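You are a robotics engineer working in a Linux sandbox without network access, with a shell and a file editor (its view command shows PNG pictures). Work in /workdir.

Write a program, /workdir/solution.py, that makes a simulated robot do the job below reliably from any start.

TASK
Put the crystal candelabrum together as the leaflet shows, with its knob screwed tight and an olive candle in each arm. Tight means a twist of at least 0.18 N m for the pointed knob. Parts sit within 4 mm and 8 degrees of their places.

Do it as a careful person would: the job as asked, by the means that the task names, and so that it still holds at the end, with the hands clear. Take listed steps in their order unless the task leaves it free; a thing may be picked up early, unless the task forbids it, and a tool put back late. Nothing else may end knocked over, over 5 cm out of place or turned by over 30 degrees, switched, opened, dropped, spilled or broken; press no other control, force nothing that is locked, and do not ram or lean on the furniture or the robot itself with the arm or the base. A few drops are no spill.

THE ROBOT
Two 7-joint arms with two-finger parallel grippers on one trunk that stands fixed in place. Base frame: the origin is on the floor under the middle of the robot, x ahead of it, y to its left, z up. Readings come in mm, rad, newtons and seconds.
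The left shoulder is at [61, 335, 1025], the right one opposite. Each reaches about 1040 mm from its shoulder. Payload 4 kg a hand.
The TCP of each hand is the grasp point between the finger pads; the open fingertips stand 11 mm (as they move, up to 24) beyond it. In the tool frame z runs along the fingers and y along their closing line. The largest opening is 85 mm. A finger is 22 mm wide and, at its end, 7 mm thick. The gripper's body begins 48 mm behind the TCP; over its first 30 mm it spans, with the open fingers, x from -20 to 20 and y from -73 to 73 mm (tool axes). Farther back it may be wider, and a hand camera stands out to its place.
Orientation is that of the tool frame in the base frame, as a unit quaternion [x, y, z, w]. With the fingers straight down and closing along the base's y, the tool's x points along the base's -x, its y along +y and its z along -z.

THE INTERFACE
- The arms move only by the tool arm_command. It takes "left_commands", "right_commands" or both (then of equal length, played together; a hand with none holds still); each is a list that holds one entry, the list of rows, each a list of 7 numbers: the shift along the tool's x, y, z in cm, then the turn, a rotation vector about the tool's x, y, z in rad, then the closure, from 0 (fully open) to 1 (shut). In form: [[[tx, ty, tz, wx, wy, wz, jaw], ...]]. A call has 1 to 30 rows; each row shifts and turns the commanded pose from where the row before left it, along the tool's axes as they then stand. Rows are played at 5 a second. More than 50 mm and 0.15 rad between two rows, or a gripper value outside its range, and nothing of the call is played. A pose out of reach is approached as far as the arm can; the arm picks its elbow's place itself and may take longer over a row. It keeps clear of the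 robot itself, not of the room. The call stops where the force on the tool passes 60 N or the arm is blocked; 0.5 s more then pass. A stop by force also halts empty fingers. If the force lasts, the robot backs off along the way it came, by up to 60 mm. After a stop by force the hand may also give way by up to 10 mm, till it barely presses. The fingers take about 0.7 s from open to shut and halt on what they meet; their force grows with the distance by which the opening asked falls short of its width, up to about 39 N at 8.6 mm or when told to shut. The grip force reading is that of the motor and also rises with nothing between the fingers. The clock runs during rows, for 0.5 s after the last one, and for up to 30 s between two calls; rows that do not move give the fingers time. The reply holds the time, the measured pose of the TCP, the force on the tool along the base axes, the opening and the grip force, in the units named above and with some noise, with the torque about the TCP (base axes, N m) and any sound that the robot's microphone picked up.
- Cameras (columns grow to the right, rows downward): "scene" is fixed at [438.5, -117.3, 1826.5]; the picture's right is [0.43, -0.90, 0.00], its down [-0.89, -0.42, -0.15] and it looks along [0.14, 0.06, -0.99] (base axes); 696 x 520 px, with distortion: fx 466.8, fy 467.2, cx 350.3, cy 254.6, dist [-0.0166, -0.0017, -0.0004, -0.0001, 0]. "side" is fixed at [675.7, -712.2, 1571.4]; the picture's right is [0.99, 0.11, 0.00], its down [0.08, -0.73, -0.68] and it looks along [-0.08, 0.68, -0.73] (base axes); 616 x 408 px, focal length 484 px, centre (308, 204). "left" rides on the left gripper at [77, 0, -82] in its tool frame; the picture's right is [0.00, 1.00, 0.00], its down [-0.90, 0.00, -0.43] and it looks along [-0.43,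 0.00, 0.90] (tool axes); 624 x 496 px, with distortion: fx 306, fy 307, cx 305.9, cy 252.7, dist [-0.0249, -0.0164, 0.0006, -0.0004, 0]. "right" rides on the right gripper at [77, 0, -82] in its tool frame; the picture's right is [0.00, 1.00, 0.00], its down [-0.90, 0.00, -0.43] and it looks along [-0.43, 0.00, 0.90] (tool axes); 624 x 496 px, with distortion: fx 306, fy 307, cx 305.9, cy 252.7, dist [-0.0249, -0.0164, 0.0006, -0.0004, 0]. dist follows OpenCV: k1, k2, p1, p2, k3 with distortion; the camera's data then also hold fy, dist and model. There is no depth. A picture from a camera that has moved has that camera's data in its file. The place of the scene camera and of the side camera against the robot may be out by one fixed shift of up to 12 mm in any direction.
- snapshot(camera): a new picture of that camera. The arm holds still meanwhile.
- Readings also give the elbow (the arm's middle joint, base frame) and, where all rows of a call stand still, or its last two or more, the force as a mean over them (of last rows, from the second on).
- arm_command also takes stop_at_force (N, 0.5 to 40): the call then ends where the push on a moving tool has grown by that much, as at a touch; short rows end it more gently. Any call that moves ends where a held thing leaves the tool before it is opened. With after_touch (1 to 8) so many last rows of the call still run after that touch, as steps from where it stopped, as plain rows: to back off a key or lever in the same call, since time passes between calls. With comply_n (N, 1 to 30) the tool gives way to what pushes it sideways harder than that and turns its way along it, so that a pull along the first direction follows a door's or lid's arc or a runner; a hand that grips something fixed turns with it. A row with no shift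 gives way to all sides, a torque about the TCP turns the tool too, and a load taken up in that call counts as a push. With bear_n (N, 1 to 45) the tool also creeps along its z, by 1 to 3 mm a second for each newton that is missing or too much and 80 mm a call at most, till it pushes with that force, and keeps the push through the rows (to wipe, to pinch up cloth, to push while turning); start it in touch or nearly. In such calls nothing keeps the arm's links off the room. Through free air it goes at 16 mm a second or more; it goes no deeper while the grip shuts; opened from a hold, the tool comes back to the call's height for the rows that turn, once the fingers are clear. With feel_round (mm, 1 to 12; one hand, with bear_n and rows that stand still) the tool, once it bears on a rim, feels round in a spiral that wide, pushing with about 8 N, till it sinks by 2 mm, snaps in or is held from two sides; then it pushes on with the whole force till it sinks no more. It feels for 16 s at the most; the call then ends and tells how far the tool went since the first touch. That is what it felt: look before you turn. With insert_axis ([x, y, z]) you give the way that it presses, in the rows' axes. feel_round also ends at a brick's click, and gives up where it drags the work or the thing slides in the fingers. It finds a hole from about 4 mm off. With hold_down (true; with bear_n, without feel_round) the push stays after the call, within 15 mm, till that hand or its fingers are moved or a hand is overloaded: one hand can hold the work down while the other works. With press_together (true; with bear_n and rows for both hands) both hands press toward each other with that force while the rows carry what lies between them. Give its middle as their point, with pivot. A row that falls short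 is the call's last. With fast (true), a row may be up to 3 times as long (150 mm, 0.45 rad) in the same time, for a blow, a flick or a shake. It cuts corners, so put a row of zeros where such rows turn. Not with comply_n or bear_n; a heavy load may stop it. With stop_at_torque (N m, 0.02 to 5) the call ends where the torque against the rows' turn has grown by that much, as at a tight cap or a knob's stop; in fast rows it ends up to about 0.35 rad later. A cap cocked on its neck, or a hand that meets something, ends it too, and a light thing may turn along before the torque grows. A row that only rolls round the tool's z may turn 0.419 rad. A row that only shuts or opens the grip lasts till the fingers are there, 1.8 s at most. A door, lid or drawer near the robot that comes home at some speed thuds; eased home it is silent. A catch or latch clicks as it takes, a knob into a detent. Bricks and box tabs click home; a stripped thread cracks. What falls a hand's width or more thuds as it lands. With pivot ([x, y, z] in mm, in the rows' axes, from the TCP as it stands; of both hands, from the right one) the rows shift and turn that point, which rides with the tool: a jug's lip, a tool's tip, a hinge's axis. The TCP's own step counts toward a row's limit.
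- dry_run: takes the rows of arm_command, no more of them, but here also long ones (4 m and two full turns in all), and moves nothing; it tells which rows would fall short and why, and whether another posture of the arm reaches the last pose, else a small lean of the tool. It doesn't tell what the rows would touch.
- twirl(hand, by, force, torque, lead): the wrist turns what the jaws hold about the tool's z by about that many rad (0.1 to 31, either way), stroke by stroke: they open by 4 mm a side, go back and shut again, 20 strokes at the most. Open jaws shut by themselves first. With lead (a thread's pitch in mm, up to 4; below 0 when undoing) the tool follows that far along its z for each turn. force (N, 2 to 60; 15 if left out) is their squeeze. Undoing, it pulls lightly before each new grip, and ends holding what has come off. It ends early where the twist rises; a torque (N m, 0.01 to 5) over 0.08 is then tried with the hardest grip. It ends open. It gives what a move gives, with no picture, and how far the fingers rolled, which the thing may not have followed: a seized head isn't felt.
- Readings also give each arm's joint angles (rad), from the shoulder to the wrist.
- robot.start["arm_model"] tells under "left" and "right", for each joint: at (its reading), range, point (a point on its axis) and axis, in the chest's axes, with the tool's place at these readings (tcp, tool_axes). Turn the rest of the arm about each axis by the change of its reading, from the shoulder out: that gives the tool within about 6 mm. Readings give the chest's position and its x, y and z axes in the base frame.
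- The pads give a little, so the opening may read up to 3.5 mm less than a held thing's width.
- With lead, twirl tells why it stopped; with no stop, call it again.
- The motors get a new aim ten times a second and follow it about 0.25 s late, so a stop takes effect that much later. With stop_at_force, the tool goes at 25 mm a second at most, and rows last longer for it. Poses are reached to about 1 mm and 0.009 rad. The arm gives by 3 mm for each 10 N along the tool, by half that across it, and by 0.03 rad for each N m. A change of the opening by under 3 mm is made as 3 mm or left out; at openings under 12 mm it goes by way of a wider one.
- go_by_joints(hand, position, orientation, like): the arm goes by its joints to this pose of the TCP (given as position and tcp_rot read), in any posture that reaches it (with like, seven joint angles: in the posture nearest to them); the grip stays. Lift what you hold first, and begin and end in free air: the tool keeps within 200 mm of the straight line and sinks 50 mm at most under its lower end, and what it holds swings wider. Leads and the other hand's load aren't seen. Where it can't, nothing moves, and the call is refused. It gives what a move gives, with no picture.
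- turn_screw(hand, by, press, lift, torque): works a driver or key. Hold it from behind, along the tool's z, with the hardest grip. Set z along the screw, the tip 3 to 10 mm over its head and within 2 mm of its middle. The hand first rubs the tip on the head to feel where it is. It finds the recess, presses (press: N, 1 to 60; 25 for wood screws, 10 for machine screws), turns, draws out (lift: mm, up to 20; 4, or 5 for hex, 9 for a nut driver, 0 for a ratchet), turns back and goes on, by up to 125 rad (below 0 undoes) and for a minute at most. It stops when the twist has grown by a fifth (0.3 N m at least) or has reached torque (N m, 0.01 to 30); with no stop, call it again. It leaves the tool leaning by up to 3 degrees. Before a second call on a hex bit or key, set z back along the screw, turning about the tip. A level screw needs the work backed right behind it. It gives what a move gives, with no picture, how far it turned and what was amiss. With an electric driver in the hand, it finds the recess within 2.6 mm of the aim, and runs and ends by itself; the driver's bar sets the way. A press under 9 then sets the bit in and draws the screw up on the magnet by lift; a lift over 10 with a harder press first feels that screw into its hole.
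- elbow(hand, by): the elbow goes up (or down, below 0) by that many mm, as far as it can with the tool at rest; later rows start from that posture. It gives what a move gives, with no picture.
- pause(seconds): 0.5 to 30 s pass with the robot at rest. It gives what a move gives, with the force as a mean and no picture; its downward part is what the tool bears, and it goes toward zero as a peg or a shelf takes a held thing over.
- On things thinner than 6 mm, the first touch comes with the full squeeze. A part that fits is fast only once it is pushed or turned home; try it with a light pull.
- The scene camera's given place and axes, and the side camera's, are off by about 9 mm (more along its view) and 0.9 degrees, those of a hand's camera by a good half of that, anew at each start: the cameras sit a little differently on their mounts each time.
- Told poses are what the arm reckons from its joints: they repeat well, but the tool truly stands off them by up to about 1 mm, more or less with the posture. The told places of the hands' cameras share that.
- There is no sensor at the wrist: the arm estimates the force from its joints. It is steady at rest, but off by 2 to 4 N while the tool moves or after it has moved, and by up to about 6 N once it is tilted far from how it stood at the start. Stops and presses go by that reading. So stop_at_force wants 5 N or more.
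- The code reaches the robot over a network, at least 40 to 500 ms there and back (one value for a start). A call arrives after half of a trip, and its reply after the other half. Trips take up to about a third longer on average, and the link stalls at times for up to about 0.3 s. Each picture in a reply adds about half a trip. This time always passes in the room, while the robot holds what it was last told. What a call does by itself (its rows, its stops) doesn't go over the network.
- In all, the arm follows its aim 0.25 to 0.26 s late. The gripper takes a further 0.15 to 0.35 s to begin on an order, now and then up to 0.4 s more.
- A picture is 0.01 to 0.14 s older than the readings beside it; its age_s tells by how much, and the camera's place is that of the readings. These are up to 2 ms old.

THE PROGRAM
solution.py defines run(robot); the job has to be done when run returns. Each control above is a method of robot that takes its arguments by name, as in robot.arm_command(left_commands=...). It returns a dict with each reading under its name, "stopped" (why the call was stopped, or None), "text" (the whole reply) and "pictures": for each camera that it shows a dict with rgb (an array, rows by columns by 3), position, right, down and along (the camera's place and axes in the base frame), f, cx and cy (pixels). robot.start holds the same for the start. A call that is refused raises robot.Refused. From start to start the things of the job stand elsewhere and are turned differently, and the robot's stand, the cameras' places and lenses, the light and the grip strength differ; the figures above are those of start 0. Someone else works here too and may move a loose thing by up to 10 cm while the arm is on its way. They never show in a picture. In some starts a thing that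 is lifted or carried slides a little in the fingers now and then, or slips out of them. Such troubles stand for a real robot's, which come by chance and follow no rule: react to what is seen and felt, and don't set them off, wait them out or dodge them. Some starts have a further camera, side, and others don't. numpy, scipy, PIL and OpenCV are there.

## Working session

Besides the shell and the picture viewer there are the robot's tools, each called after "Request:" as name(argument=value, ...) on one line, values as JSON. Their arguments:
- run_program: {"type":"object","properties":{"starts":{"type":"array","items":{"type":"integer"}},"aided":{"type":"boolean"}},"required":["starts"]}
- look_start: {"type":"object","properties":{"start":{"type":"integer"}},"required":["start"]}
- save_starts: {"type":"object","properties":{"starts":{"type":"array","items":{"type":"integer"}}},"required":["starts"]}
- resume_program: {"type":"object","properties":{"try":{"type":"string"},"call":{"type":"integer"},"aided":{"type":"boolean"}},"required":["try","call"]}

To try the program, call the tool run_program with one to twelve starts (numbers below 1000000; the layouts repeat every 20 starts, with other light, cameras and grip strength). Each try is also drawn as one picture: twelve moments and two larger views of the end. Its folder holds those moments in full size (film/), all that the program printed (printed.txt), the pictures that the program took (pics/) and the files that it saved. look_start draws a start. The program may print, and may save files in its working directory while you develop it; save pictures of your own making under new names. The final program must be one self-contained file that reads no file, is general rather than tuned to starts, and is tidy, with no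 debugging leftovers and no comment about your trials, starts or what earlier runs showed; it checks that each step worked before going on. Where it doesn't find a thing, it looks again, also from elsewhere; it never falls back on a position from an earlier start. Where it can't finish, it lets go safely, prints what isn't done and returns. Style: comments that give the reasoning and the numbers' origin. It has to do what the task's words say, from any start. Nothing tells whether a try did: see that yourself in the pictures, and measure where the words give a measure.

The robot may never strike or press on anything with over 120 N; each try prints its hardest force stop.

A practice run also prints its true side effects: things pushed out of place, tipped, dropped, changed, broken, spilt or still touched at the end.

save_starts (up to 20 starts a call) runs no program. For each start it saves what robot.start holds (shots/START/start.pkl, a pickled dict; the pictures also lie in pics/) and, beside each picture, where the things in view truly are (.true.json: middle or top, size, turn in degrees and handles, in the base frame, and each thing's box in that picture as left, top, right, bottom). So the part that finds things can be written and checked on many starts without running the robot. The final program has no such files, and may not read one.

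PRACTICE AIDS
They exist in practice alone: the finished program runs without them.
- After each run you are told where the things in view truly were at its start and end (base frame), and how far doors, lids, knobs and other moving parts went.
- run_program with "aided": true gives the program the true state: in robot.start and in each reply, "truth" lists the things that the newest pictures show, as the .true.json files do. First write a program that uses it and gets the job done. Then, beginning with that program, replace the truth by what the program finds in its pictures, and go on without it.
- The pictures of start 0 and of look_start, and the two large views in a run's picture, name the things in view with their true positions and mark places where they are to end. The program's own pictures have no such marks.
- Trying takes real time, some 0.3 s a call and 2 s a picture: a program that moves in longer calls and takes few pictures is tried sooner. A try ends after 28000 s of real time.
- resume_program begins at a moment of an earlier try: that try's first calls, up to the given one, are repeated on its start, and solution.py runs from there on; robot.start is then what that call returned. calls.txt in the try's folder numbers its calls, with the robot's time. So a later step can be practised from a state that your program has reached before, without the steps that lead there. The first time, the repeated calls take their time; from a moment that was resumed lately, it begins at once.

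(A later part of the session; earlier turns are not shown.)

```bash
cd /workdir; cat src/g_job.py
```

```text
# ---------------------------------------------------------------- moving one part

HOVER = 25.0  # mm between a carried part and what it goes onto, till a picture has shown whether it has slid


@dataclass(eq=False)
class Guide:
    """What the camera sees of a place: the base, the hub or a cup."""
    shape: Shape
    at: np.ndarray
    play: float  # mm by which it may stand off
    twist: float = 0.0  # and degrees


@dataclass(eq=False)
class Slot:
    kind: Kind
    guide: Guide
    offset: np.ndarray  # the seated part's pose in the guide's axes

    @property
    def seat(self):
        return self.guide.at @ self.offset


class Carry:
    """One part on its way from the table to its place."""

    ATTEMPTS = 4

    def __init__(self, bench, plan):
        self.bench, self.plan = bench, plan
        self.hand, self.thing, self.kind = plan.hand, plan.thing, plan.thing.kind
        self.held = inverse(plan.grasp)  # the part's pose in the tool's axes

    @property
    def part(self):
        return self.hand.at @ self.held

    @property
    def load(self):
        return apply(self.held, self.kind.shape.points)

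    def tool_over(self, seat, height):
        return seat @ pose((0, 0, height)) @ self.plan.turn @ inverse(self.held)

    def over_thing(self):
        """Where the hand stops for a last look, with the fingers still clear of the part."""
        pick = self.thing.at @ self.plan.grasp
        top = apply(self.thing.at, self.kind.shape.corners)[:, 2].max()
        return shifted(pick, UP * max(50, top + 35 - pick[2, 3]))

    def is_possible(self, seat, rise):
        """Asks the robot whether the arm can go the whole way."""
        hand, relief, pick = self.hand, self.bench.relief(self.thing), self.thing.at @ self.plan.grasp
        self.bench.use(hand)
        return hand.can_pass(self.bench.relief().route(hand, hand.at, self.over_thing()) + [pick]
                             + relief.route(hand, pick, self.tool_over(seat, rise), self.load)
                             + [self.tool_over(seat, -4)])

    def take(self):
        hand, thing, kind = self.hand, self.thing, self.kind
        hand.asked_gap = kind.opening
        self.bench.travel(hand, self.over_thing())
        seen = locate_loose([hand.look()], kind, thing.at, self.bench.solids(thing))
        if seen.score < 0.5:
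            raise Mishap(f"the {kind.name} is not where it was")
        thing.at = seen.at
        pick = thing.at @ self.plan.grasp
        if hand.push(hand.between(hand.at, pick, 5), 15) and hand.at[2, 3] > pick[2, 3] + 3:
            raise Mishap(f"the fingers met something on their way to the {kind.name}")
        before = hand.at
        hand.grip(0)
        if not hand.holds(kind):
            raise Mishap(f"the fingers closed to {hand.gap} mm, which is not the {kind.name}")
        # The pads centre the part between them and square it; along them it stays as it was seen.
        off = apply(inverse(before) @ thing.at, kind.hold) - apply(self.held, kind.hold)
        self.held = shifted(self.held, off * (1, 0, 1))
        self.bench.loose.remove(thing)
        hand.move(shifted(hand.at, 24 * UP), stride=8)  # gently off its pin or out of its block

    def sight_part(self, view):
        """Measures how the part sits in the fingers; it may have slid down on the way."""
        if not self.hand.holds(self.kind):
            raise Mishap(f"the {self.kind.name} is no longer in the fingers")
        shape, slides = self.kind.shape, np.arange(-6, HOVER, 2)
        scores = [edge_scores([view], shape, shifted(self.part, -slide * UP))[0] for slide in slides]
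        part = shifted(self.part, -slides[np.argmax(scores + 0.04 * (slides == 0))] * UP)
        # Between the pads it can shift along them and pitch, but hardly do anything else.
        frame = pose(apply(part, self.kind.hold), tool_angles(self.hand.at)[0])
        self.held = inverse(self.hand.at) @ refine([view], shape, part, [0.5, 0.3, 1.0, 0.3, 0.7, 0.3], frame)

    def sight_guide(self, view, guide):
        """Measures where the guide stands. Taken from the same picture as the part, both share the camera's errors."""
        behind = [t.solid for t in self.bench.placed if not overlap(guide.shape, guide.at, [t.solid])]
        at, score = locate([view], guide.shape, guide.at, guide.play, guide.twist, [1, 1, 0, 0, 0, guide.twist / 2],
                           behind + [(self.kind.shape, self.part)])
        if score > 0.25:
            guide.at = at

    def offset_from(self, seat):
        """Where the part's underside is, in the axes of its seat."""
        return apply(inverse(seat), self.part[:3, 3])

    def correct(self, seat):
        """Centres the part over the seat. The joints stick by about 0.4 mm, so the readings are checked."""
        for _ in range(2):
            error = self.offset_from(seat) * (1, 1, 0)
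            if np.linalg.norm(error) > 0.35:
                self.hand.move(shifted(self.hand.at, -seat[:3, :3] @ error))

    def lower(self, seat, force, end=-5.0):
        """Slides the part down toward its seat till it touches; slowly where a touch is likely."""
        mouth, height, poses = self.kind.travel, self.offset_from(seat)[2], [self.hand.at]
        while height > end:
            stride = 1.5 if height > mouth - 3 else 2.0 if height < 9 else 5.0
            height -= stride
            poses.append(shifted(poses[-1], -stride * seat[:3, 2]))
        return len(poses) > 1 and self.hand.push(poses[1:], force)

    def settle(self, seat):
        """Lowers the part as far as it goes, and returns how far above its seat it has stopped."""
        if not self.lower(seat, 6) and not self.lower(seat, 6, end=-12):
            raise Mishap(f"the {self.kind.name} met nothing at its place")
        if 2.5 < self.offset_from(seat)[2] < self.kind.travel - 5:  # it has gone in: that was only friction
            self.lower(seat, 10)
        return self.offset_from(seat)[2]

    def lookout(self, seat):
        """Where the hand stops to look at the part and its place."""
        return self.tool_over(seat, self.kind.travel + HOVER)

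    def enter(self, slot, attempt):
        """One attempt to get the part in; returns how far above its seat it has stopped."""
        self.hand.move(self.tool_over(slot.seat, self.kind.travel + 4), stride=15)
        self.correct(slot.seat)
        if self.settle(slot.seat) > 2.5:
            self.hand.feel(-slot.seat[:3, 2])
            if self.offset_from(slot.seat)[2] > 2.5:
                self.settle(slot.seat)
        return self.offset_from(slot.seat)[2]

    def insert(self, slot):
        hand, kind = self.hand, self.kind
        self.bench.travel(hand, self.lookout(slot.seat), self.load)
        for attempt in range(self.ATTEMPTS):
            view = hand.look()
            self.sight_part(view)
            self.sight_guide(view, slot.guide)
            if self.enter(slot, attempt) < min(kind.travel / 2, 10) and hand.holds(kind):
                return
            hand.move(self.tool_over(slot.seat, kind.travel + 8), self.lookout(slot.seat), stride=10)
        raise Mishap(f"the {kind.name} does not go into its place")

    def let_go(self):
        self.hand.grip(self.kind.opening)
        top = apply(self.part, self.kind.shape.corners)[:, 2].max()
        self.hand.move(shifted(self.hand.at, UP * max(50, top + 35 - self.hand.at[2, 3])), stride=20)

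    def lay_down(self, at):
        """Sets the part down on the table, at this pose."""
        self.bench.travel(self.hand, shifted(at @ inverse(self.held), 30 * UP), self.load)
        self.hand.push(self.hand.between(self.hand.at, shifted(self.hand.at, -34 * UP), 2.5), 6)
        self.thing.at = self.part
        self.bench.loose.append(self.thing)
        self.let_go()


class CandleCarry(Carry):
    """A candle has under half a millimetre of room in its cup, and feeling round only drags the loose arm along.
    So it goes in as by hand: leaning, with the low edge of its foot first, and is straightened once that is in."""

    ATTEMPTS = 8
    LEAN = 8.0  # degrees; a candle would wedge in the bore at about 15

    @property
    def away(self):
        """The level direction from the camera to the candle."""
        return pose(yaw=tool_angles(self.hand.at)[0])[:3, 0]

    def lookout(self, seat):
        """Beside the cup, so that the camera sees all of it and can't take its mouth for the candle's foot."""
        T = super().lookout(seat)
        return shifted(T, 16 * pose(yaw=tool_angles(T)[0])[:3, 0])

    def leaning(self, seat, ahead, height, lean):
        """The tool's pose with the candle's foot so far from the middle of the mouth, and its top leaning away."""
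        T = shifted(self.tool_over(seat, self.kind.travel + height), ahead * self.away)
        return about(apply(T, self.held[:3, 3]), step([0, 0, 0, *lean * np.cross(UP, self.away)])) @ T

    def enter(self, slot, attempt):
        hand, mouth = self.hand, self.kind.travel
        lean = self.LEAN * (attempt > 0)
        hand.move(self.leaning(slot.seat, -0.1 * lean, 4, lean), stride=15)
        self.sight_guide(hand.look(), slot.guide)
        seat = slot.seat
        self.correct(shifted(seat, -0.1 * lean * self.away))
        if not lean:
            return self.settle(seat)
        self.lower(seat, 5, end=mouth - 5)
        touch = self.offset_from(seat)[2] - mouth
        hand.push([self.leaning(seat, *way) for way in
                   ((0, touch - 1, lean), (1, touch - 2, lean), (1, touch - 2.5, lean), (0.7, touch - 3, 0.75 * lean),
                    (0.4, touch - 3.5, 0.5 * lean), (0.2, touch - 4, 0.25 * lean), (0, touch - 4.5, 0))], 14)
        return self.settle(seat)


# ---------------------------------------------------------------- the job

class Job:
    def __init__(self, robot):
        self.robot, self.bench = robot, Bench(robot)
        self.carry = None

    def choose(self, things, seat, rise, period):
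        for plan in itertools.islice(plans(self.bench, things, seat, rise, period), 40):
            carry = (CandleCarry if plan.thing.kind is CANDLE else Carry)(self.bench, plan)
            if carry.is_possible(seat, rise):
                return carry
        return None

    def turn_over(self, things, slot):
        """Lays a fallen part down anew, where and how the hand can take it at a slant and stand it up."""
        bench, kind = self.bench, slot.kind
        for thing in (t for t in things if t.at[2, 2] < 0.8):
            spots = lattice(*[np.arange(a + 50, b - 49, 35) for a, b in zip(bench.mat.min(0), bench.mat.max(0))])
            for spot in sorted(spots.reshape(-1, 2), key=lambda p: np.linalg.norm(p - thing.middle[:2])):
                for yaw in range(0, 360, 45):
                    rest = 1 + np.argmax([T[2, :3] @ thing.at[2, :3] for T in kind.fallen])
                    at = pose((*spot, bench.level), yaw) @ kind.rest(rest)
                    outline = apply(at, kind.shape.points) * (1, 1, 0) + (bench.level + 1) * UP
                    if bench.relief(thing).lift(outline, 22) > 0 or at[0, 2] > -0.5:
                        continue
                    if next(plans(bench, [Thing(kind, at)], slot.seat, kind.travel + HOVER, kind.period), None):
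                        self.carry = self.choose([thing], at, 30, 360)
                        if self.carry:
                            self.carry.take()
                            self.carry.lay_down(at)
                            return

    def bring(self, slot):
        """Takes the handiest part of the slot's kind and seats it there."""
        kind = slot.kind
        for last in (False, True):
            things = [t for t in self.bench.loose if t.kind is kind]
            if not things:
                raise Mishap(f"no loose {kind.name} is to be seen")
            self.carry = self.choose(things, slot.seat, kind.travel + HOVER, kind.period)
            if self.carry:
                break
            if last:
                raise Mishap(f"no {kind.name} can be taken as it lies")
            self.turn_over(things, slot)
        self.carry.take()
        self.carry.insert(slot)

    def rescue(self):
        """After a mishap: a part that is still held goes back, and the hand opens and rises."""
        carry, hand = self.carry, self.bench.busy
        self.carry = None
        if carry and hand.holds(carry.kind):
            try:
                return carry.lay_down(carry.thing.at)
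            except Mishap as mishap:
                print("while putting it back:", mishap)
        if hand.asked_gap == 0:
            hand.grip(min(hand.gap + 25, FULL_GAP))
        hand.play(hand.between(hand.at, shifted(hand.at, 60 * UP), 15))

    def shows(self, views, thing):
        """Whether the pictures show this part within 3 mm of where it belongs."""
        kind, behind = thing.kind, self.bench.solids(thing)
        turn = kind.period / 2 if kind in (KNOB, RING) else 0
        at, score = locate(views, kind.shape, thing.at, 3, turn, [1, 1, 0, 0, 0, 1], behind)
        return score > 0.45 * kind.sharpness and np.linalg.norm(at[:3, 3] - thing.at[:3, 3]) < 3.5

    def tighten(self, knob):
        """Screws the knob down till the twist is half as much again as the 0.18 N m asked for."""
        bench, hand = self.bench, self.bench.busy
        if not hand.holds(KNOB) or hand.at[2, 2] > -0.999:  # twirling needs the fingers straight over it
            hand.grip(KNOB.opening)
            grasps = [knob.at @ grasp_of(knob, yaw, 0, bench.level) for yaw in range(15, 360, 30)]
            grasp = min(grasps, key=lambda T: abs(hand.angles(T)[0] - hand.mid_yaw(T)))
            bench.travel(hand, shifted(grasp, 50 * UP))
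            hand.push(hand.between(hand.at, grasp, 4), 10)
        height, stops = hand.at[2, 3], 0
        for _ in range(8):
            stopped = hand.read(self.robot.twirl(hand=hand.side, by=31, force=20, torque=0.27, lead=1.0))
            stops = stops + 1 if stopped and "torque asked" in stopped else 0
            # The thread is 6 mm long. A stop well before its end counts only if it comes again.
            if stops > (0 if hand.at[2, 3] < height - 4.5 else 2):
                knob.at = pose((*knob.at[:2, 3], bench.level + 146), tool_angles(hand.at)[0] + KNOB.flat)
                return
        raise Mishap("the knob does not get tight")

    def fill(self, slot):
        """Puts a part into the slot, and returns it."""
        bench, kind, seated = self.bench, slot.kind, None
        for attempt in range(6):
            try:
                if attempt:
                    bench.survey()
                    # A part that is nowhere else may have dropped into its place.
                    thing = seated or Thing(kind, slot.seat)
                    if bench.missing(kind) and (seated or self.shows(closest(bench.views, thing.middle, 4), thing)):
                        bench.placed.append(thing)
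                        if kind is KNOB:
                            self.tighten(thing)
                        return thing
                seated = None
                self.bring(slot)
                carry, self.carry = self.carry, None
                sag = pose(pitch=2 * (kind is ARM))  # by the play of its tenon
                thing = seated = Thing(kind, slot.seat @ carry.plan.turn @ sag)
                if kind is KNOB:
                    self.tighten(thing)
                carry.let_go()
                if not self.shows([carry.hand.look()], thing):
                    raise Mishap(f"the {kind.name} does not show in its place")
                bench.placed.append(thing)
                return thing
            except Mishap as mishap:
                print(f"{kind.name}: {mishap}")
                self.rescue()
        raise Mishap(f"gave up on the {kind.name}")

    def fill_all(self, slots):
        """Fills like slots. The one farthest out comes first, while there is most choice of parts and most room."""
        parts = np.mean([t.middle for t in self.bench.loose if t.kind is slots[0].kind] or [np.zeros(3)], axis=0)
        slots = sorted(slots, key=lambda s: 2 * s.seat[0, 3] + np.linalg.norm(s.seat[:3, 3] - parts), reverse=True)
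        return [self.fill(slot) for slot in slots]

    def build(self):
        self.bench.explore()
        base = Guide(BASE, self.bench.base, play=0)
        # The heights follow from the dome's top and the parts' lengths; the knob first sits 6 mm higher, on its thread.
        stack = {kind: self.fill(Slot(kind, base, pose((0, 0, height))))
                 for kind, height in ((LARGE_BEAD, 36), (HUB, 88), (SMALL_BEAD, 110), (KNOB, 152))}
        hub = Guide(HUB.shape, stack[HUB].at, play=1.5, twist=4)
        arms = self.fill_all([Slot(ARM, hub, pose(yaw=yaw) @ pose((SLOT_RADIUS, 0, 22 - ARM.travel)))
                              for yaw in (0, 90, 180, 270)])
        cups = [Guide(CUP, arm.at @ pose((CUP_RADIUS, 0, 0)), play=4.5) for arm in arms]
        self.fill_all([Slot(RING, cup, pose((0, 0, FLANGE))) for cup in cups])
        self.fill_all([Slot(CANDLE, cup, pose((0, 0, CUP_FLOOR))) for cup in cups])


def run(robot):
    job = Job(robot)
    try:
        job.build()
        print("done: the candelabrum is together")
    except Mishap as mishap:
        left = {kind.name: kind.count - sum(t.kind is kind for t in job.bench.placed) for kind in KINDS}
        print(f"stopped: {mishap}; not in place:", ", ".join(f"{n} {name}" for name, n in left.items() if n))
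    job.bench.use(None)
```

```bash
cd /workdir; cat my/hook.py my/mock.py my/dev.py my/rv.py my/sv.py; ls runs; ls runs/015_start32 | head -30
```

```text
# ---- practice logging
import pickle, time as _time, traceback
np.set_printoptions(suppress=True, precision=1, linewidth=200)
LOG = open('log.txt', 'w'); REC = []; ST = {'t': 0, 'n': 0, 'pic': 0, 'rep': None}
def log(*a): print('%4d %5.0f' % (ST['n'], ST['t']), *a, file=LOG, flush=True)
class Spy:
    def __init__(s, r): s.r = r; s.start = r.start; s.Refused = r.Refused; ST['t'] = r.start.get('time', 0)
    def __getattr__(s, name):
        def f(**kw):
            rep = getattr(s.r, name)(**kw); ST['n'] += 1; ST['t'] = rep.get('time', ST['t'])
            if name not in ('snapshot', 'dry_run'): ST['rep'] = rep
            if name == 'dry_run':
                if 'short' in rep['text']: log('   dry', rep['text'][:120])
            elif name != 'snapshot':
                extra = [l for l in rep['text'].split('\n') if not l.startswith(('left', 'right', 'time', 'chest', 'stopped', 'truth'))]
                if (rep['stopped'] and 'stop_at_force' not in kw) or extra: log('   !', name, rep['stopped'], str(extra)[:300])
            return rep
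        return f
def _wrap(cls, name, after):
    old = getattr(cls, name)
    def new(self, *a, **k):
        t = _time.process_time(); out = old(self, *a, **k); after(self, out, _time.process_time() - t, *a, **k); return out
    setattr(cls, name, new)
def ang(T): return Rotation.from_matrix(T[:3, :3]).as_euler('ZYX', degrees=True)
def F(h): return np.array(ST['rep'][h.side + '_force'])
def j7(h): return round(np.degrees(ST['rep'][h.side + '_joint angles'][6]))
def _look(h, v, t):
    ST['pic'] += 1; ST['view'] = v
    REC.append(dict(n=ST['n'], side=h.side, tool=v.tool.copy(), gap=v.gap, mount=h.mount, told=h.told_mount, items=[], tag=''))
    v.rec = REC[-1]
def note(tag, *items):
    REC[-1]['tag'] += tag + ' '; REC[-1]['items'] += [(n, T.copy()) for n, T in items]
def gname(g): return 'base' if g.shape is BASE else 'cup' if g.shape is CUP else 'hub'
_wrap(Hand, 'look', _look)
def _stock(b, out, t, fallen):
    log('stock %.1fs' % t, 'base', b.base[:3, 3], round(heading(b.base[:, 0]), 2), 'off', b.hands[0].offset, 'mat', b.mat.min(0), b.mat.max(0), 'missing', {k.name: b.missing(k) for k in KINDS if b.missing(k)})
    log('     ', '; '.join('%s %s %s s%.2f' % (x.kind.name, x.middle.round(), 'LYING' if x.at[2, 2] < .8 else '', x.score) for x in b.loose))
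    for v in b.views: v.rec.update(tool=v.tool.copy(), mount=v.hand.mount, tag='survey', items=[(x.kind.name, x.at.copy()) for x in b.loose + b.placed] + [('base', b.base)])
_wrap(Bench, 'take_stock', _stock)
def _choose(j, c, t, things, seat, rise, period):
    if c: log('PLAN %.1fs' % t, c.kind.name, c.hand.side, 'from', c.thing.middle.round(), c.hand.angles(c.thing.at @ c.plan.grasp), 'to', seat[:3, 3].round(), c.hand.angles(c.tool_over(seat, 0)))
    else: log('NO PLAN %.1fs' % t, things[0].kind.name)
_wrap(Job, 'choose', _choose)
_ll = locate_loose
def locate_loose(views, kind, T, behind=()):
    x = _ll(views, kind, T, behind)
    if len(behind): note('pre', (kind.name, x.at)); log('  pre d', x.at[:3, 3] - T[:3, 3], ang(x.at), 's%.2f' % x.score, 'j7', j7(views[0].hand))
    return x
_wrap(Carry, 'take', lambda c, o, t: log('  took gap', c.hand.gap, 'grip', ST['rep'][c.hand.side + '_gripper_force'], 'held', (c.held @ c.plan.grasp)[:3, 3]))
_sp, _sg = Carry.sight_part, Carry.sight_guide
def sight_part(c, v):
    p0 = c.part; _sp(c, v)
    log('  part d', c.part[:3, 3] - p0[:3, 3], ang(c.part @ inverse(p0)), 's%.2f' % edge_scores([v], c.kind.shape, c.part)[0], 'j7', j7(c.hand))
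def sight_guide(c, v, guide):
    g0 = guide.at; _sg(c, v, guide); note('sight', (c.kind.name, c.part), (gname(guide), guide.at))
    log('  guide d', guide.at[:3, 3] - g0[:3, 3], guide.at[:3, 3], 'yaw %.1f' % heading(guide.at[:, 0]), 's%.2f' % ST['loc'][1])
Carry.sight_part, Carry.sight_guide = sight_part, sight_guide
_wrap(Carry, 'correct', lambda c, o, t, seat, *a, **k: log('  aim', c.offset_from(seat)))
_wrap(Carry, 'lower', lambda c, o, t, seat, *a, **k: log('  lower', o, c.offset_from(seat), 'F', F(c.hand)))
_wrap(Hand, 'feel', lambda h, o, t, *a: log('  feel', h.at[:3, 3], F(h)))
_loc = locate
def locate(*a, **k):
    ST['loc'] = _loc(*a, **k); return ST['loc']
def _shows(j, o, t, views, thing):
    note('placed', (thing.kind.name, ST['loc'][0])); log('  shows', o, ST['loc'][0][:3, 3] - thing.at[:3, 3], 's%.2f' % (ST['loc'][1] / thing.kind.sharpness))
_wrap(Job, 'shows', _shows)
_wrap(Job, 'tighten', lambda j, o, t, k: log('  tight', j.bench.busy.at[:3, 3]))
_rescue = Job.rescue
def rescue(j):
    log('MISHAP', traceback.format_exc().strip().split('\n')[-1]); ST['mis'] = ST.get('mis', 0) + 1
    if ST['mis'] > ST.get('cap', 3): raise RuntimeError('too many mishaps')
    return _rescue(j)
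Job.rescue = rescue
_fill = Job.fill
def fill(j, slot):
    with open('state_%03d.pkl' % ST['n'], 'wb') as f:
        b = j.bench; pickle.dump(dict(kind=slot.kind.name, base=b.base, mat=b.mat, hands=[(h.told_mount, h.mount, h.offset) for h in b.hands], busy=b.hands.index(b.busy),
            loose=[(x.kind.name, x.at) for x in b.loose], placed=[(x.kind.name, x.at) for x in b.placed], stands=[T for _, T in b.stands]), f)
    return _fill(j, slot)
Job.fill = fill
_run = run
def run(robot):
    try: _run(Spy(robot))
    finally:
        pickle.dump(REC, open('rec.pkl', 'wb')); log('end')
"""Kinematic stand-in for the robot, only for finding coding errors. usage: mock.py [seed] [drop:<kind>...]"""
import sys,os; os.makedirs('/tmp/mock',exist_ok=True); os.chdir('/tmp/mock')
exec(compile(open('/workdir/solution.py').read(),'solution.py','exec'))
rng=np.random.default_rng(int(sys.argv[1]) if len(sys.argv)>1 else 0); DROP=[a[5:].replace('_',' ') for a in sys.argv if a.startswith('drop:')]
Z=745; a_=np.radians(25.35); TOLD=np.eye(4); TOLD[:3,:3]=np.array([[0,1,0],[-np.cos(a_),0,-np.sin(a_)],[-np.sin(a_),0,np.cos(a_)]]).T; TOLD[:3,3]=[77,0,-82]
BT=pose((605,-10,Z),-90)
W=[[k,pose((x,y,Z),-90)@k.laid] for k,ps in ((LARGE_BEAD,[(670,125)]),(HUB,[(575,125)]),(SMALL_BEAD,[(660,-135)]),(KNOB,[(575,-135)]),(ARM,[(x,304) for x in (565,627,689,751)]),(RING,[(x,y) for x in (710,792) for y in (-220,-315)]),(CANDLE,[(x,y) for x in (560,625) for y in (-230,-310)])) for x,y in ps]
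FIX=[(box((-12.5,12.5),(-12.5,12.5),(0,22))+(*T[:2,3],Z),(170,130,90)) for k,T in W if k.stand]+[(lathe((9,0),(9,4))+T[:3,3],(170,130,90)) for k,T in W if k is RING]
FIX+=[(apply(BT,s),(180,178,172) if i==0 else (170,110,40)) for i,s in enumerate(BASE.solids)]
@cache
def tris(key):
    h=ConvexHull(np.frombuffer(key).reshape(-1,3)); return h.simplices,h.equations[:,:3]
class R:
    class Refused(Exception): pass
    def __init__(s):
        s.T={'left':tool_pose((440,134,1042),0),'right':tool_pose((432,-156,1068),0)}; s.yaw={'left':0.,'right':0.}; s.gap={'left':85.3,'right':85.3}; s.held={}; s.t=0; s.turned=0
        s.m={k:TOLD@step(rng.normal(size=6)*[3,3,5,.4,.4,.4]) for k in s.T}; s.start=s.rep(); s.start['pictures']={k:s.pic(k) for k in s.T}
    def rep(s,stopped=None):
        d={'stopped':stopped,'text':'time','time':s.t,'chest position':[0,0,1025]}
        for k,T in s.T.items():
            sg=1 if k=='left' else -1; el=np.array([61,335*sg,1400.]); az=heading(T[:3,3]-WRIST*T[:3,2]-el); j=180-sg*(s.yaw[k]-az)
            if abs(j)>178: print('!!! j7',k,j)
            d.update({k+'_position':T[:3,3].round(1).tolist(),k+'_tcp_rot':Rotation.from_matrix(T[:3,:3]).as_quat().round(3).tolist(),k+'_finger_gap':round(s.gap[k],1),k+'_wrist_torque':[0,0,0],k+'_force':[0,0,0],k+'_gripper_force':0,k+'_elbow':el,k+'_joint angles':[0]*6+[np.radians(j)]})
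        return d
    def pic(s,k):
        C=s.T[k]@s.m[k]; Ci=inverse(C); im=np.full((496,624,3),(190,175,150),np.uint8)
        def px(P): q=apply(Ci,P); return (np.clip(q[:,:2]/np.maximum(q[:,2:],1)*306+(306,252),-2000,2000)*16).round().astype(np.int32)
        for x in np.linspace(519,870,5)[:-1]:
            for y in np.linspace(-371,352,9)[:-1]: cv2.fillConvexPoly(im,px(oblong(x+44,y+45,45,46,Z)),(55,62,80),8,4)
        P=[(S,c,False,[]) for S,c in FIX]+[(apply(s.T[k],S),(35,35,35),False,[]) for S in finger_solids(s.gap[k])]
        for kind,T in W:
            for i,S in enumerate(kind.shape.solids):
                L=[apply(T,circle(6.7,71)+(65,0,0))] if kind is ARM and i==0 else [apply(T,oblong(0,0,4.45,4.45,22))] if kind is HUB else []
                P.append((apply(T,S),(105,108,50) if kind is CANDLE else (170,110,40),kind.colour==GLASS,L if T[2,2]>.8 else []))
        for S,c,glass,L in sorted(P,key=lambda p:-np.linalg.norm(p[0].mean(0)-C[:3,3])-(1000 if p[0][:,2].max()<Z+19 else 500 if len(p[0])==144 else -40 if p[1]==(105,108,50) else 0)):
            if glass: continue
            t,n=tris(S.tobytes()); uv=px(S)
            for tt,nn in zip(t,n):
                if nn@(C[:3,3]-S[tt[0]])>0: cv2.fillConvexPoly(im,uv[tt],tuple(float(v) for v in np.array(c)*(.75+.25*nn[2]+.1*nn[0])),8,4)
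            for l in L: cv2.fillConvexPoly(im,px(l),(60,30,10),8,4)
        for kind,T in W:
            if kind.colour==GLASS:
                p,t=kind.shape.edges(inverse(T)[:3]@C[:,3]); S=apply(T,kind.shape.corners); o=im.copy(); cv2.fillConvexPoly(o,cv2.convexHull(px(S)),(110,120,140),8,4); [cv2.fillConvexPoly(o,px(S)[tt],tuple(float(v) for v in np.array((110,120,140))*(1+.5*np.sin(40*nn.sum()))),8,4) for tt,nn in zip(*tris(S.tobytes())) if nn@(C[:3,3]-S[tt[0]])>0]; [cv2.polylines(o,[px(S)[tt]],True,(20,25,40),1,8,4) for tt in tris(S.tobytes())[0][::3] if kind is not RING]; im=cv2.addWeighted(im,.7,o,.3,0)
        g=s.gap[k]/2; tip=fingertip(s.gap[k])
        for sg in (-1,1): cv2.fillConvexPoly(im,px(apply(s.T[k],[[11,sg*(g+a),tip-b] for a,b in ((1.65,3.9),(6.85,3.9),(6.85,38.5),(1.65,38.5))])),(120,120,120),8,4)
        im=np.clip(cv2.GaussianBlur(im,(0,0),.6)+rng.normal(size=im.shape)*1.5,0,255).astype(np.uint8); Ct=s.T[k]@TOLD
        cv2.imwrite('pic_%03d_%s.png'%(ST['n']+1,k),im[...,::-1])
        return dict(rgb=im,position=Ct[:3,3],right=Ct[:3,0],down=Ct[:3,1],along=Ct[:3,2],f=306,cx=306,cy=252)
    def snapshot(s,camera): s.t+=.3; return {'pictures':{camera:s.pic(camera)},'time':s.t,'text':''}
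    def dry_run(s,**kw):
        (key,rows),=kw.items(); k=key.split('_')[0]; T=s.T[k]; assert len(rows[0])<=30
        for r in rows[0]:
            T=T@step([*np.array(r[:3])*10,*np.degrees(r[3:6])])
            if np.linalg.norm(T[:3,3]-WRIST*T[:3,2]-(61,335*(1 if k=='left' else -1),1025))>735: return {'text':'would fall short','stopped':None}
        return {'text':'every row is in reach','stopped':None}
    def floor(s,kind,T):
        if T[2,2]<.8: return Z-apply(T,kind.shape.corners)[:,2].min()
        seats=[BT@pose((0,0,{LARGE_BEAD:36,HUB:88,SMALL_BEAD:110,KNOB:152}[kind]))] if kind.count==1 else [BT@pose(yaw=y)@pose((21.5,0,90.7)) for y in range(0,360,90)] if kind is ARM else [A@pose((65,0,46 if kind is RING else 49)) for k,A in W if k is ARM]
        for S in seats:
            o=apply(inverse(S),T[:3,3]); e=np.hypot(*o[:2])
            if e<12: return (0 if e<1.5 else kind.travel)-o[2]
        return Z-T[2,3]
    def arm_command(s,stop_at_force=None,feel_round=None,bear_n=None,insert_axis=None,**kw):
        (key,rows),=kw.items(); k=key.split('_')[0]; assert 0<len(rows[0])<=30; s.t+=.8
        for r in rows[0]:
            assert np.linalg.norm(r[:3])<=5 and np.linalg.norm(r[3:6])<=.15 and 0<=r[6]<=1,r
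            y0=tool_angles(s.T[k])[0]; s.T[k]=s.T[k]@step([*np.array(r[:3])*10,*np.degrees(r[3:6])]); s.yaw[k]+=wrap(tool_angles(s.T[k])[0]-y0); s.t+=.2; want=85.3*(1-r[6]); T=s.T[k]
            if k in s.held:
                w,G=s.held[k]; w[1]=T@G
                if want>w[0].width:
                    del s.held[k]; s.gap[k]=want
                    if w[0] is ARM and w[1][2,2]>.8: w[1]=w[1]@pose(pitch=2)
                    continue
                if w[0].name in DROP and apply(w[1],w[0].shape.corners)[:,2].min()>Z+70:
                    DROP.remove(w[0].name); kind=w[0]; del s.held[k]; s.gap[k]=0
                    for _ in range(999):
                        A=pose((*np.clip(w[1][:2,3]+rng.normal(size=2)*60,(560,-330),(830,310)),Z),rng.uniform(0,360))@kind.rest(rng.integers(1,len(kind.fallen)+1) if kind.fallen else 0); P=apply(A,kind.shape.points)
                        if all(np.linalg.norm(P[:,None,:2]-(S.min(0)+S.max(0))[:2]/2,axis=2).min()>np.ptp(S[:,:2],axis=0).max()*.7+3 for S in [f[0] for f in FIX]+[apply(x[1],x[0].shape.corners) for x in W if x is not w and x[1][2,3]<Z+20]): break
                    w[1]=A; print('DROPPED',kind.name,apply(A,kind.shape.middle),heading(A[:,2])); return s.rep('the held thing left the tool')
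                d=s.floor(*w)
                if d>0 and stop_at_force: s.T[k]=shifted(T,d*UP); w[1]=s.T[k]@G; return s.rep('touch')
            elif want<s.gap[k]:
                s.gap[k]=want
                for w in W:
                    o=apply(inverse(T)@w[1],w[0].hold)
                    if want<w[0].width and abs(o[0])<16 and abs(o[1])<8 and 0<o[2]<32: w[1]=shifted(w[1],-o[1]*T[:3,1]); s.held[k]=(w,inverse(T)@w[1]); s.gap[k]=w[0].width; break
            else: s.gap[k]=want
            P=apply(T,gripper_points(round(s.gap[k])))
            for shape,A in [(BASE,BT)]+[(x[0].shape,x[1]) for x in W if x is not s.held.get(k,[0])[0]]:
                if P[:,2].min()<Z+270 and np.linalg.norm(A[:2,3]-T[:2,3])<230:
                    Q=P[(P[:,2]<apply(A,shape.corners)[:,2].max())&(np.linalg.norm(P[:,:2]-A[:2,3],axis=1)<135)]
                    if len(Q) and shape.depth(apply(inverse(A),Q)).max()>1.5: print('!!! collision at',T[:3,3],'with',A[:3,3])
        return s.rep()
    def twirl(s,hand,**kw):
        s.t+=60; s.turned+=1; s.T[hand]=shifted(s.T[hand],-2*UP); s.held.pop(hand,None); s.gap[hand]=34; W[3][1]=shifted(W[3][1],-2*UP)
        return s.rep('the twist at the wrist rose to the torque asked for' if s.turned>2 else None)
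run(R())
import sys,glob,json,os,time,pickle; sys.path.insert(0,'/workdir/my')
for _f in sorted(glob.glob('/workdir/src/[a-z]_*.py')): exec(compile(open(_f).read(),_f,'exec'))
from geo import load
from zoom import tile
from rect import hcat,vcat
np.set_printoptions(suppress=True,precision=2,linewidth=200)
SHAPES={k.name:k.shape for k in KINDS}|{'base':BASE,'cup':CUP}; KIND={k.name:k for k in KINDS}
class FakeHand:
    def __init__(s,side,run=None):
        s.side=side; s.calibrated=False
        T=np.eye(4); a=np.radians(25.35); T[:3,:3]=np.array([[0,1,0],[-np.cos(a),0,-np.sin(a)],[-np.sin(a),0,np.cos(a)]]).T; T[:3,3]=[77,0,-82]
        s.told_mount=T; s.mount=T.copy()
_View=View
def View(hand,pic,gap,tool=None):
    hand.gap=gap; hand.at=camera_pose(pic)@inverse(hand.told_mount); v=_View(hand,pic)
    if tool is not None: v.tool=tool.copy()
    return v
def pics(run,side): return sorted(glob.glob(f'/workdir/runs/{run}/pics/*_{side}.png'))
def records(run):
    """views of a run that had the logging hook, each with .rec"""
    R=pickle.load(open(f'/workdir/runs/{run}/rec.pkl','rb')); out=[]
    for side in ('left','right'):
        rs=[r for r in R if r['side']==side]; fs=pics(run,side)
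        for r,f in zip(rs,fs[len(fs)-len(rs):]):
            r['file']=f
    return R
def view_of(r):
    H=FakeHand(r['side']); H.told_mount=r['told']; H.mount=r['mount']; H.calibrated=True
    v=View(H,load(r['file']),r['gap'],r['tool']); v.rec=r; return v
def show(view,items,s=3,pad=20,box_=None,gain=1.25,free=False,dots=True):
    """items: (shape, T in base[, behind, masked])"""
    U=[view.edges(it[0],inverse(view.camera)@it[1],*it[2:])[1] for it in items]; uv=np.vstack(U) if U else np.zeros((0,2))
    if box_ is None and not len(uv): box_=(0,0,624/s,496/s)
    x0,y0,x1,y1=box_ if box_ else (*np.maximum(uv.min(0)-pad,0),*np.minimum(uv.max(0)+pad,[624,496]))
    im=(255*(np.clip(view.rgb,0,255)/255)**(1/gain))[:,:,::-1].astype(np.uint8).copy()
    if free: im[...,2]=np.where(view.free>0,im[...,2],np.minimum(im[...,2].astype(int)+50,255))
    o=cv2.warpAffine(im,np.array([[s,0,-x0*s],[0,s,-y0*s]],float),(max(10,int((x1-x0)*s)),max(10,int((y1-y0)*s))),flags=cv2.INTER_CUBIC)
    for k,u in enumerate(U if dots else []):
      for p in (u-[x0,y0])*s:
        if np.all(abs(p)<5000): cv2.circle(o,(int(round(p[0]*8)),int(round(p[1]*8))),7,((0,255,0),(255,0,255))[k%2],-1,cv2.LINE_AA,3)
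    return o
def label(im,t): cv2.putText(im,t,(2,12),0,0.42,(0,255,255),1); return im
"""show sights of a run: rv.py scale run:n,n,n run:n ...   (raw above, overlay below)"""
from dev import *
s=float(sys.argv[1]); ims=[]
for a in sys.argv[2:]:
    run,ns=a.split(':'); R=records(run)
    for n in map(int,ns.split(',')):
        r=[r for r in R if r['n']==n][0]; v=view_of(r); it=[(SHAPES[k],T) for k,T in r['items']]
        big=[i for i in it if i[0] is not BASE] or it
        uv=np.vstack([v.project(apply(T,S.corners)) for S,T in big]) if it else np.array([[0,0],[624,496]])
        b=(*np.maximum(uv.min(0)-25,0),*np.minimum(uv.max(0)+25,[624,496]))
        ims.append(vcat([label(show(v,it,s=s,box_=b,dots=False),'%s %d %s'%(run[-2:],n,r['tag'])),show(v,it,s=s,box_=b)]))
cv2.imwrite('/tmp/v.png',hcat(ims))
"""survey pictures between two calls: sv.py run n0 n1"""
from dev import *
R=[r for r in records(sys.argv[1]) if int(sys.argv[2])<=r['n']<=int(sys.argv[3])]; ims=[]
for r in R:
    v=view_of(r); ims.append(label(show(v,[(SHAPES[k],T) for k,T in r['items'] if k!='base'],s=.8,box_=(0,0,624,400),dots=len(sys.argv)<5),'%d %s %s %s'%(r['n'],r['side'],v.tool[:3,3].round(),tool_angles(v.tool).round())))
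cv2.imwrite('/tmp/v.png',vcat([hcat(ims[i:i+4]) for i in range(0,len(ims),4)]))
002_start1
003_start0
004_start0
005_start0
006_start0
007_start0
008_start0
009_start0
010_start0
011_start1
012_start22
012_start23
012_start24
012_start25
013_start26
013_start27
013_start28
013_start29
013_start30
013_start31
014_start38
015_start32
015_start33
015_start34
calls.txt
film
film.png
log.txt
pics
printed.txt
rec.pkl
solution.py
state_022.pkl
state_038.pkl
state_055.pkl
state_073.pkl
state_095.pkl
state_112.pkl
state_130.pkl
state_148.pkl
state_163.pkl
state_181.pkl
state_199.pkl
state_215.pkl
state_232.pkl
state_258.pkl
state_276.pkl
state_294.pkl
```

```bash
cd /workdir; cut -c1-220 runs/015_start32/log.txt | head -260
```

```text
  22    48 stock 2.9s base [602.2  -9.9 745. ] -0.22 off [-2.5 -0.6  0.8] mat [ 522.2 -364.9] [867.2 345.1] missing {}
  22    48       candle [ 557. -231.  804.]  s1.12; candle [ 622. -230.  804.]  s1.05; candle [ 623. -310.  804.]  s0.95; arm [565. 253. 786.]  s0.88; candle [ 558. -311.  804.]  s0.88; arm [627. 252. 786.]  s0.82; arm [
  23    48 PLAN 0.3s large bead left from [668. 124. 770.] [202.8  40.   -0. ] to [602. -10. 781.] [202.3  40.   -0. ]
  25    56   pre d [ 1.8 -1.6  0. ] [-0.4  0.   0. ] s1.49 j7 -62
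  29    63   took gap 44.5 grip 43.4 held [0.1 0.  0.5]
  31    66   part d [-0.1 -0.3 -1.3] [-0.1  0.4  0.2] s0.67 j7 -68
  31    66   guide d [ 1.7 -0.2  0. ] [603.9 -10.1 745. ] yaw -0.2 s0.54
  32    68   aim [  0.2  -0.1 126.3]
  34    76   lower True [ 0.8 -1.  -0.6] F [ 0.5  1.  -0.1]
  38    80   shows True [ 0.5 -0.6  0. ] s1.67
  39    80 PLAN 0.2s hub left from [573. 125. 757.] [179.5  25.    0. ] to [604. -10. 833.] [179.8  25.    0. ]
  41    84   pre d [ 1.4 -2.1  0. ] [-0.7  0.   0. ] s1.21 j7 -35
  45    92   took gap 58.0 grip 43.3 held [-0.2  0.  -0.3]
  47    95   part d [-0.4 -0.4 -2.3] [-0.4  0.3  0.1] s0.76 j7 -41
  47    95   guide d [-0.3  0.   0. ] [603.6 -10.  745. ] yaw -0.2 s0.96
  50    99   aim [ 0.  -0.5 74.6]
  51   105   lower True [ 0.9 -1.  -1.4] F [ 0.3 -1.8 -3.2]
  55   109   shows True [ 0.8 -0.7  0. ] s1.05
  57   113 PLAN 0.3s small bead right from [ 657. -136.  763.] [-67.  10.   0.] to [604. -10. 855.] [-67.7  10.    0. ]
  59   117   pre d [ 0.5 -0.6  0. ] [-0.7  0.   0. ] s1.03 j7 87
  63   125   took gap 30.4 grip 42.6 held [-0.   0.  -0.4]
  65   128   part d [-0.1 -0.   0.4] [0.  0.1 0.1] s0.50 j7 74
  65   128   guide d [-1.5 -0.4  0. ] [602.2 -10.4 745. ] yaw -0.2 s0.85
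  68   132   aim [-0.7 -0.3 51.8]
  69   136   lower True [-0.5 -0.   0.4] F [ 0.3 -1.2 -0.3]
  73   140   shows True [-0.4  0.5  0. ] s1.26
  74   140 PLAN 0.5s knob right from [ 571. -135.  757.] [-66.   0.   0.] to [602. -10. 897.] [-75.2   0.    0. ]
  76   144   pre d [ 1.1 -1.1  0. ] [-1.  0.  0.] s1.07 j7 73
  80   151   took gap 26.5 grip 44.1 held [-0.2  0.  -0.3]
  82   154   part d [ 0.1 -0.5  1.3] [-0.  -0.  -0.2] s0.64 j7 64
  82   154   guide d [ 0.  -0.3  0. ] [602.2 -10.7 745. ] yaw -0.2 s0.88
  85   158   aim [ 0.4 -0.4 10.6]
  86   160   lower True [ 0.6 -0.7  1.5] F [-0.6 -0.2  1.4]
  87   225    ! twirl None ['fingers rolled: 16.755', 'strokes: 6']
  88   286    ! twirl None ['fingers rolled: 12.741', 'strokes: 5']
  89   340    ! twirl the twist at the wrist rose to the torque asked for ['fingers rolled: 8.308', 'strokes: 5']
  90   352    ! twirl the twist at the wrist rose to the torque asked for ['fingers rolled: 0.017', 'strokes: 2']
  91   364    ! twirl the twist at the wrist rose to the torque asked for ['fingers rolled: 0.035', 'strokes: 2']
  91   364   tight [602.8 -11.  919.3]
  95   368   shows True [-0.6  0.9  0. ] s0.85
  96   368 PLAN 0.2s arm right from [565. 253. 786.] [-181.7   25.    -3. ] to [625. -10. 836.] [-90.2  25.    0. ]
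  98   372   pre d [-3.9 -0.3  0. ] [-89.3   2.7   0. ] s1.08 j7 -61
 102   380   took gap 20.9 grip 43.7 held [-0.8  0.  -0.7]
 104   385   part d [-0.3  1.2 -0.9] [-0.3  0.3  0.6] s0.64 j7 69
 104   385   guide d [-1.9 -0.6  0. ] [601.8 -10.7 833. ] yaw 0.6 s0.70
 107   389   aim [ 0.7 -0.1 23.5]
 108   393   lower True [ 1.4  0.1 -0.5] F [2.7 0.1 0.9]
 112   397   shows True [1.1 0.6 0. ] s1.01
 114   400 PLAN 0.1s arm left from [627. 252. 786.] [178.8  15.   -2.8] to [602. -32. 836.] [180.6  15.    0. ]
 116   404   pre d [ 0.3 -1.7  0. ] [-90.    2.7  -0. ] s1.04 j7 -5
 120   410   took gap 20.9 grip 43.5 held [ 0.3  0.  -0.3]
 122   415   part d [0.7 0.2 0.9] [-0.3 -0.1  0.3] s0.52 j7 -39
 122   415   guide d [2.5 0.6 0. ] [604.3 -10.1 833. ] yaw -0.2 s0.64
 125   419   aim [ 0.5  0.9 23.7]
 126   423   lower True [0.8 0.9 1.5] F [ 0.3 -1.2  1.2]
 130   426   shows True [ 0.2 -0.9  0. ] s1.00
 131   426 PLAN 0.1s arm left from [689. 252. 786.] [179.1   5.   -2.7] to [604.  11. 836.] [-0.2  5.   0. ]
 133   431   pre d [ 0.6 -1.1  0. ] [-89.8   2.7   0. ] s1.11 j7 -3
 137   438   took gap 20.9 grip 44.1 held [-0.1  0.   0.4]
 140   446   part d [-0.1 -0.6 -0.3] [-0.3 -0.5 -0.6] s0.72 j7 148
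 140   446   guide d [0.3 1.4 0. ] [604.6  -8.7 833. ] yaw -0.0 s0.64
 143   450   aim [ 0.2 -0.4 23.1]
 144   454   lower True [ 0.1 -0.4  0.1] F [1.4 0.7 1.1]
 148   458   shows True [0.1 0.1 0. ] s1.07
 149   458 PLAN 0.1s arm left from [750. 251. 786.] [178.7  10.   -2.7] to [583.  -9. 836.] [90. 10.  0.]
 151   464   pre d [ 0.8 -0.8  0. ] [-90.1   2.7  -0. ] s1.10 j7 -2
 155   472   took gap 20.9 grip 44.1 held [-0.1  0.  -1.4]
 157   477   part d [ 0.2 -0.2 -1.3] [-0.3 -0.4  0.4] s0.60 j7 58
 157   477   guide d [-0.6 -1.3  0. ] [604.1 -10.1 833. ] yaw -0.6 s0.59
 158   479   aim [ 0.2  0.1 22.8]
 159   482   lower True [-0.1  0.4 -0.2] F [1.4 1.6 0.6]
 163   486   shows True [0.1 0.8 0. ] s0.93
 165   490 PLAN 0.7s ring right from [ 707. -221.  750.] [-134.8   15.     0. ] to [690. -10. 879.] [-134.8   13.6   -1.5]
 167   494   pre d [-0.1 -0.3  0. ] [-0.2  0.   0. ] s1.04 j7 40
 171   501   took gap 48.1 grip 43.5 held [-0.4  0.  -0.1]
 173   505   part d [0.5 0.4 0.9] [ 0.   0.5 -0.4] s0.64 j7 19
 173   505   guide d [1.2 0.2 0. ] [689.4  -9.6 833.4] yaw 0.6 s0.71
 176   509   aim [ 0.4  0.4 28.7]
 177   513   lower True [ 0.7 -0.9  0. ] F [-1.9 -1.4  1. ]
 181   516   shows True [-0.2 -0.9  0. ] s1.53
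 182   516 PLAN 0.5s ring right from [ 789. -315.  750.] [-135.6   15.     0. ] to [605.  79. 879.] [-134.7   13.6    1.5]
 184   521   pre d [-0.1 -0.5  0. ] [-0.6  0.   0. ] s1.16 j7 47
 188   529   took gap 48.1 grip 43.2 held [ 0.2  0.  -0. ]
 190   534   part d [ 0.3  0.2 -4.1] [-0.   0.6 -0.7] s0.55 j7 5
 190   534   guide d [0. 0. 0.] [604.6  77.7 833.4] yaw 90.0 s0.00
 193   538   aim [ 0.  -0.5 28.8]
 194   540   lower True [ 0.1 -0.1 18. ] F [-1.3 -2.4 -0.4]
 195   542   lower False [-0.  -0.4 -4.5] F [-1.7 -1.1  1.2]
 199   546   shows True [-0.3  0.7  0. ] s1.31
 200   546 PLAN 0.5s ring right from [ 708. -316.  750.] [-134.2    5.     0. ] to [604. -98. 879.] [-135.4    6.4   -1.4]
 202   552   pre d [0.9 1.3 0. ] [0. 0. 0.] s1.11 j7 43
 206   559   took gap 48.1 grip 43.2 held [-0.4  0.  -0.2]
 208   563   part d [-0.3 -0.4  2.7] [-0.  -0.6  0.8] s0.52 j7 20
 208   563   guide d [-1.8 -1.3  0. ] [602.1 -97.8 833.4] yaw -90.2 s0.53
 210   566   aim [ 0.3 -0.1 29.1]
 211   569   lower True [-0.   1.1  2. ] F [-1.2  0.2  0.8]
 215   573   shows True [-0.1 -0.5  0. ] s1.80
 216   573 PLAN 0.3s ring right from [ 789. -221.  750.] [-133.1   15.     0. ] to [516.  -9. 879.] [-135.2   16.4    1.5]
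 218   577   pre d [-0.7 -0.5  0. ] [1.6 0.  0. ] s0.92 j7 42
 222   584   took gap 48.1 grip 43.8 held [-0.1  0.   0.4]
 224   589   part d [0.7 0.6 1.2] [-0.1  0.3 -0.4] s0.61 j7 6
 224   589   guide d [-4.1  0.5  0. ] [513.5  -8.7 833.4] yaw 179.4 s0.60
 227   593   aim [ 0.3  0.4 29. ]
 228   597   lower True [-0.5  0.3  0.2] F [-0.2 -1.7  1.3]
 232   601   shows True [ 1.4 -0.1  0. ] s1.61
 233   601 PLAN 1.0s candle right from [ 558. -311.  804.] [-150.3   21.3   -0.7] to [691. -10. 882.] [-149.7   18.3   -1.1]
 235   605   pre d [1.  1.4 0. ] [-0.  -1.3  1.3] s1.23 j7 44
 239   613   took gap 12.8 grip 44.0 held [0.6 0.  0.4]
 241   616   part d [-0.5 -0.5  0.7] [-0.   0.2 -0.1] s0.30 j7 2
 241   616   guide d [0.1 0.3 0. ] [689.5  -9.2 833.4] yaw 0.6 s0.73
 243   618   guide d [-0.3 -0.3  0. ] [689.2  -9.5 833.4] yaw 0.6 s0.80
 245   621   aim [-0.3  0.  26. ]
 246   623   lower True [ 0.3 -0.4 21.1] F [-1.3 -0.9  0.6]
 248   625   part d [-0.4 -0.6  0.1] [ 0.   0.2 -0.3] s0.36 j7 1
 248   625   guide d [-0.   0.4  0. ] [689.1  -9.2 833.4] yaw 0.6 s0.75
 250   627   guide d [ 0.3 -0.6  0. ] [689.5  -9.7 833.4] yaw 0.6 s0.68
 251   629   aim [-0.3 -0.  26.3]
 252   630   lower False [ 0.6  0.2 14.7] F [ 1.3 -0.4  0.5]
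 254   635   lower True [1.4 0.8 0.5] F [-0.7  0.7  3. ]
 258   639   shows True [-0.3  0.6  0. ] s1.09
 259   639 PLAN 0.6s candle right from [ 557. -231.  804.] [-150.    15.2   -0.1] to [605.  79. 882.] [-149.6   14.     1.8]
 261   643   pre d [-0.7  0.3  0. ] [-0.   0.5  0.3] s0.78 j7 22
 265   651   took gap 12.8 grip 43.8 held [-0.4  0.  -1.2]
 267   655   part d [ 0.4 -0.1  2.2] [ 0.  -0.3 -0. ] s0.49 j7 -13
 267   655   guide d [-2.9 -0.9  0. ] [601.7  76.8 833.4] yaw 90.0 s0.74
 269   657   guide d [-0.3 -0.   0. ] [601.5  76.8 833.4] yaw 90.0 s0.66
 271   660   aim [ 0.3 -0.3 25.9]
 272   663   lower True [ 0.5 -0.2  2.4] F [-1.  -2.1  2.3]
 276   667   shows True [-0.2  0.9  0. ] s1.12
 277   667 PLAN 0.7s candle right from [ 623. -310.  804.] [-150.1   10.7   -0.7] to [ 602. -100.  882.] [-150.6   11.    -1.8]
 279   673   pre d [ 0.4 -0.4 -0. ] [-0.  -0.9  0.9] s1.38 j7 29
 283   680   took gap 12.8 grip 44.1 held [-0.1  0.   0.5]
 285   683   part d [-1.2 -1.   1.1] [-0.   0.6 -0.5] s0.65 j7 5
 285   683   guide d [0.1 0.6 0. ] [602.2 -97.3 833.4] yaw -90.2 s0.73
 287   685   guide d [-0.5 -0.   0. ] [601.7 -97.3 833.4] yaw -90.2 s0.77
 289   688   aim [-0.1 -0.4 25.8]
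 290   691   lower True [0.7 0.1 0.9] F [-0.9  0.2  0.7]
 294   696   shows True [-1.1 -1.6  0. ] s1.20
 295   696 PLAN 0.5s candle right from [ 622. -230.  804.] [-150.    10.    -0.2] to [512.  -9. 882.] [-150.4   11.7    1. ]
 297   700   pre d [-0.1  0.  -0. ] [-0.  -0.4  0.6] s1.46 j7 19
 301   707   took gap 12.8 grip 43.8 held [-0.1  0.  -0.4]
 303   710   part d [-0.1 -0.1  1.1] [-0.   0.1  0. ] s0.70 j7 -13
 303   710   guide d [ 0.9 -1.8  0. ] [514.4 -10.5 833.4] yaw 179.4 s0.51
 305   712   guide d [-0.5 -0.3  0. ] [513.9 -10.8 833.4] yaw 179.4 s0.69
 307   715   aim [-0.4  0.4 26.4]
 308   719   lower True [-0.3  0.4  0.6] F [-1.6 -0.3  1.9]
 312   723   shows True [-0.4 -0.8  0. ] s1.70
 313   726 end
```

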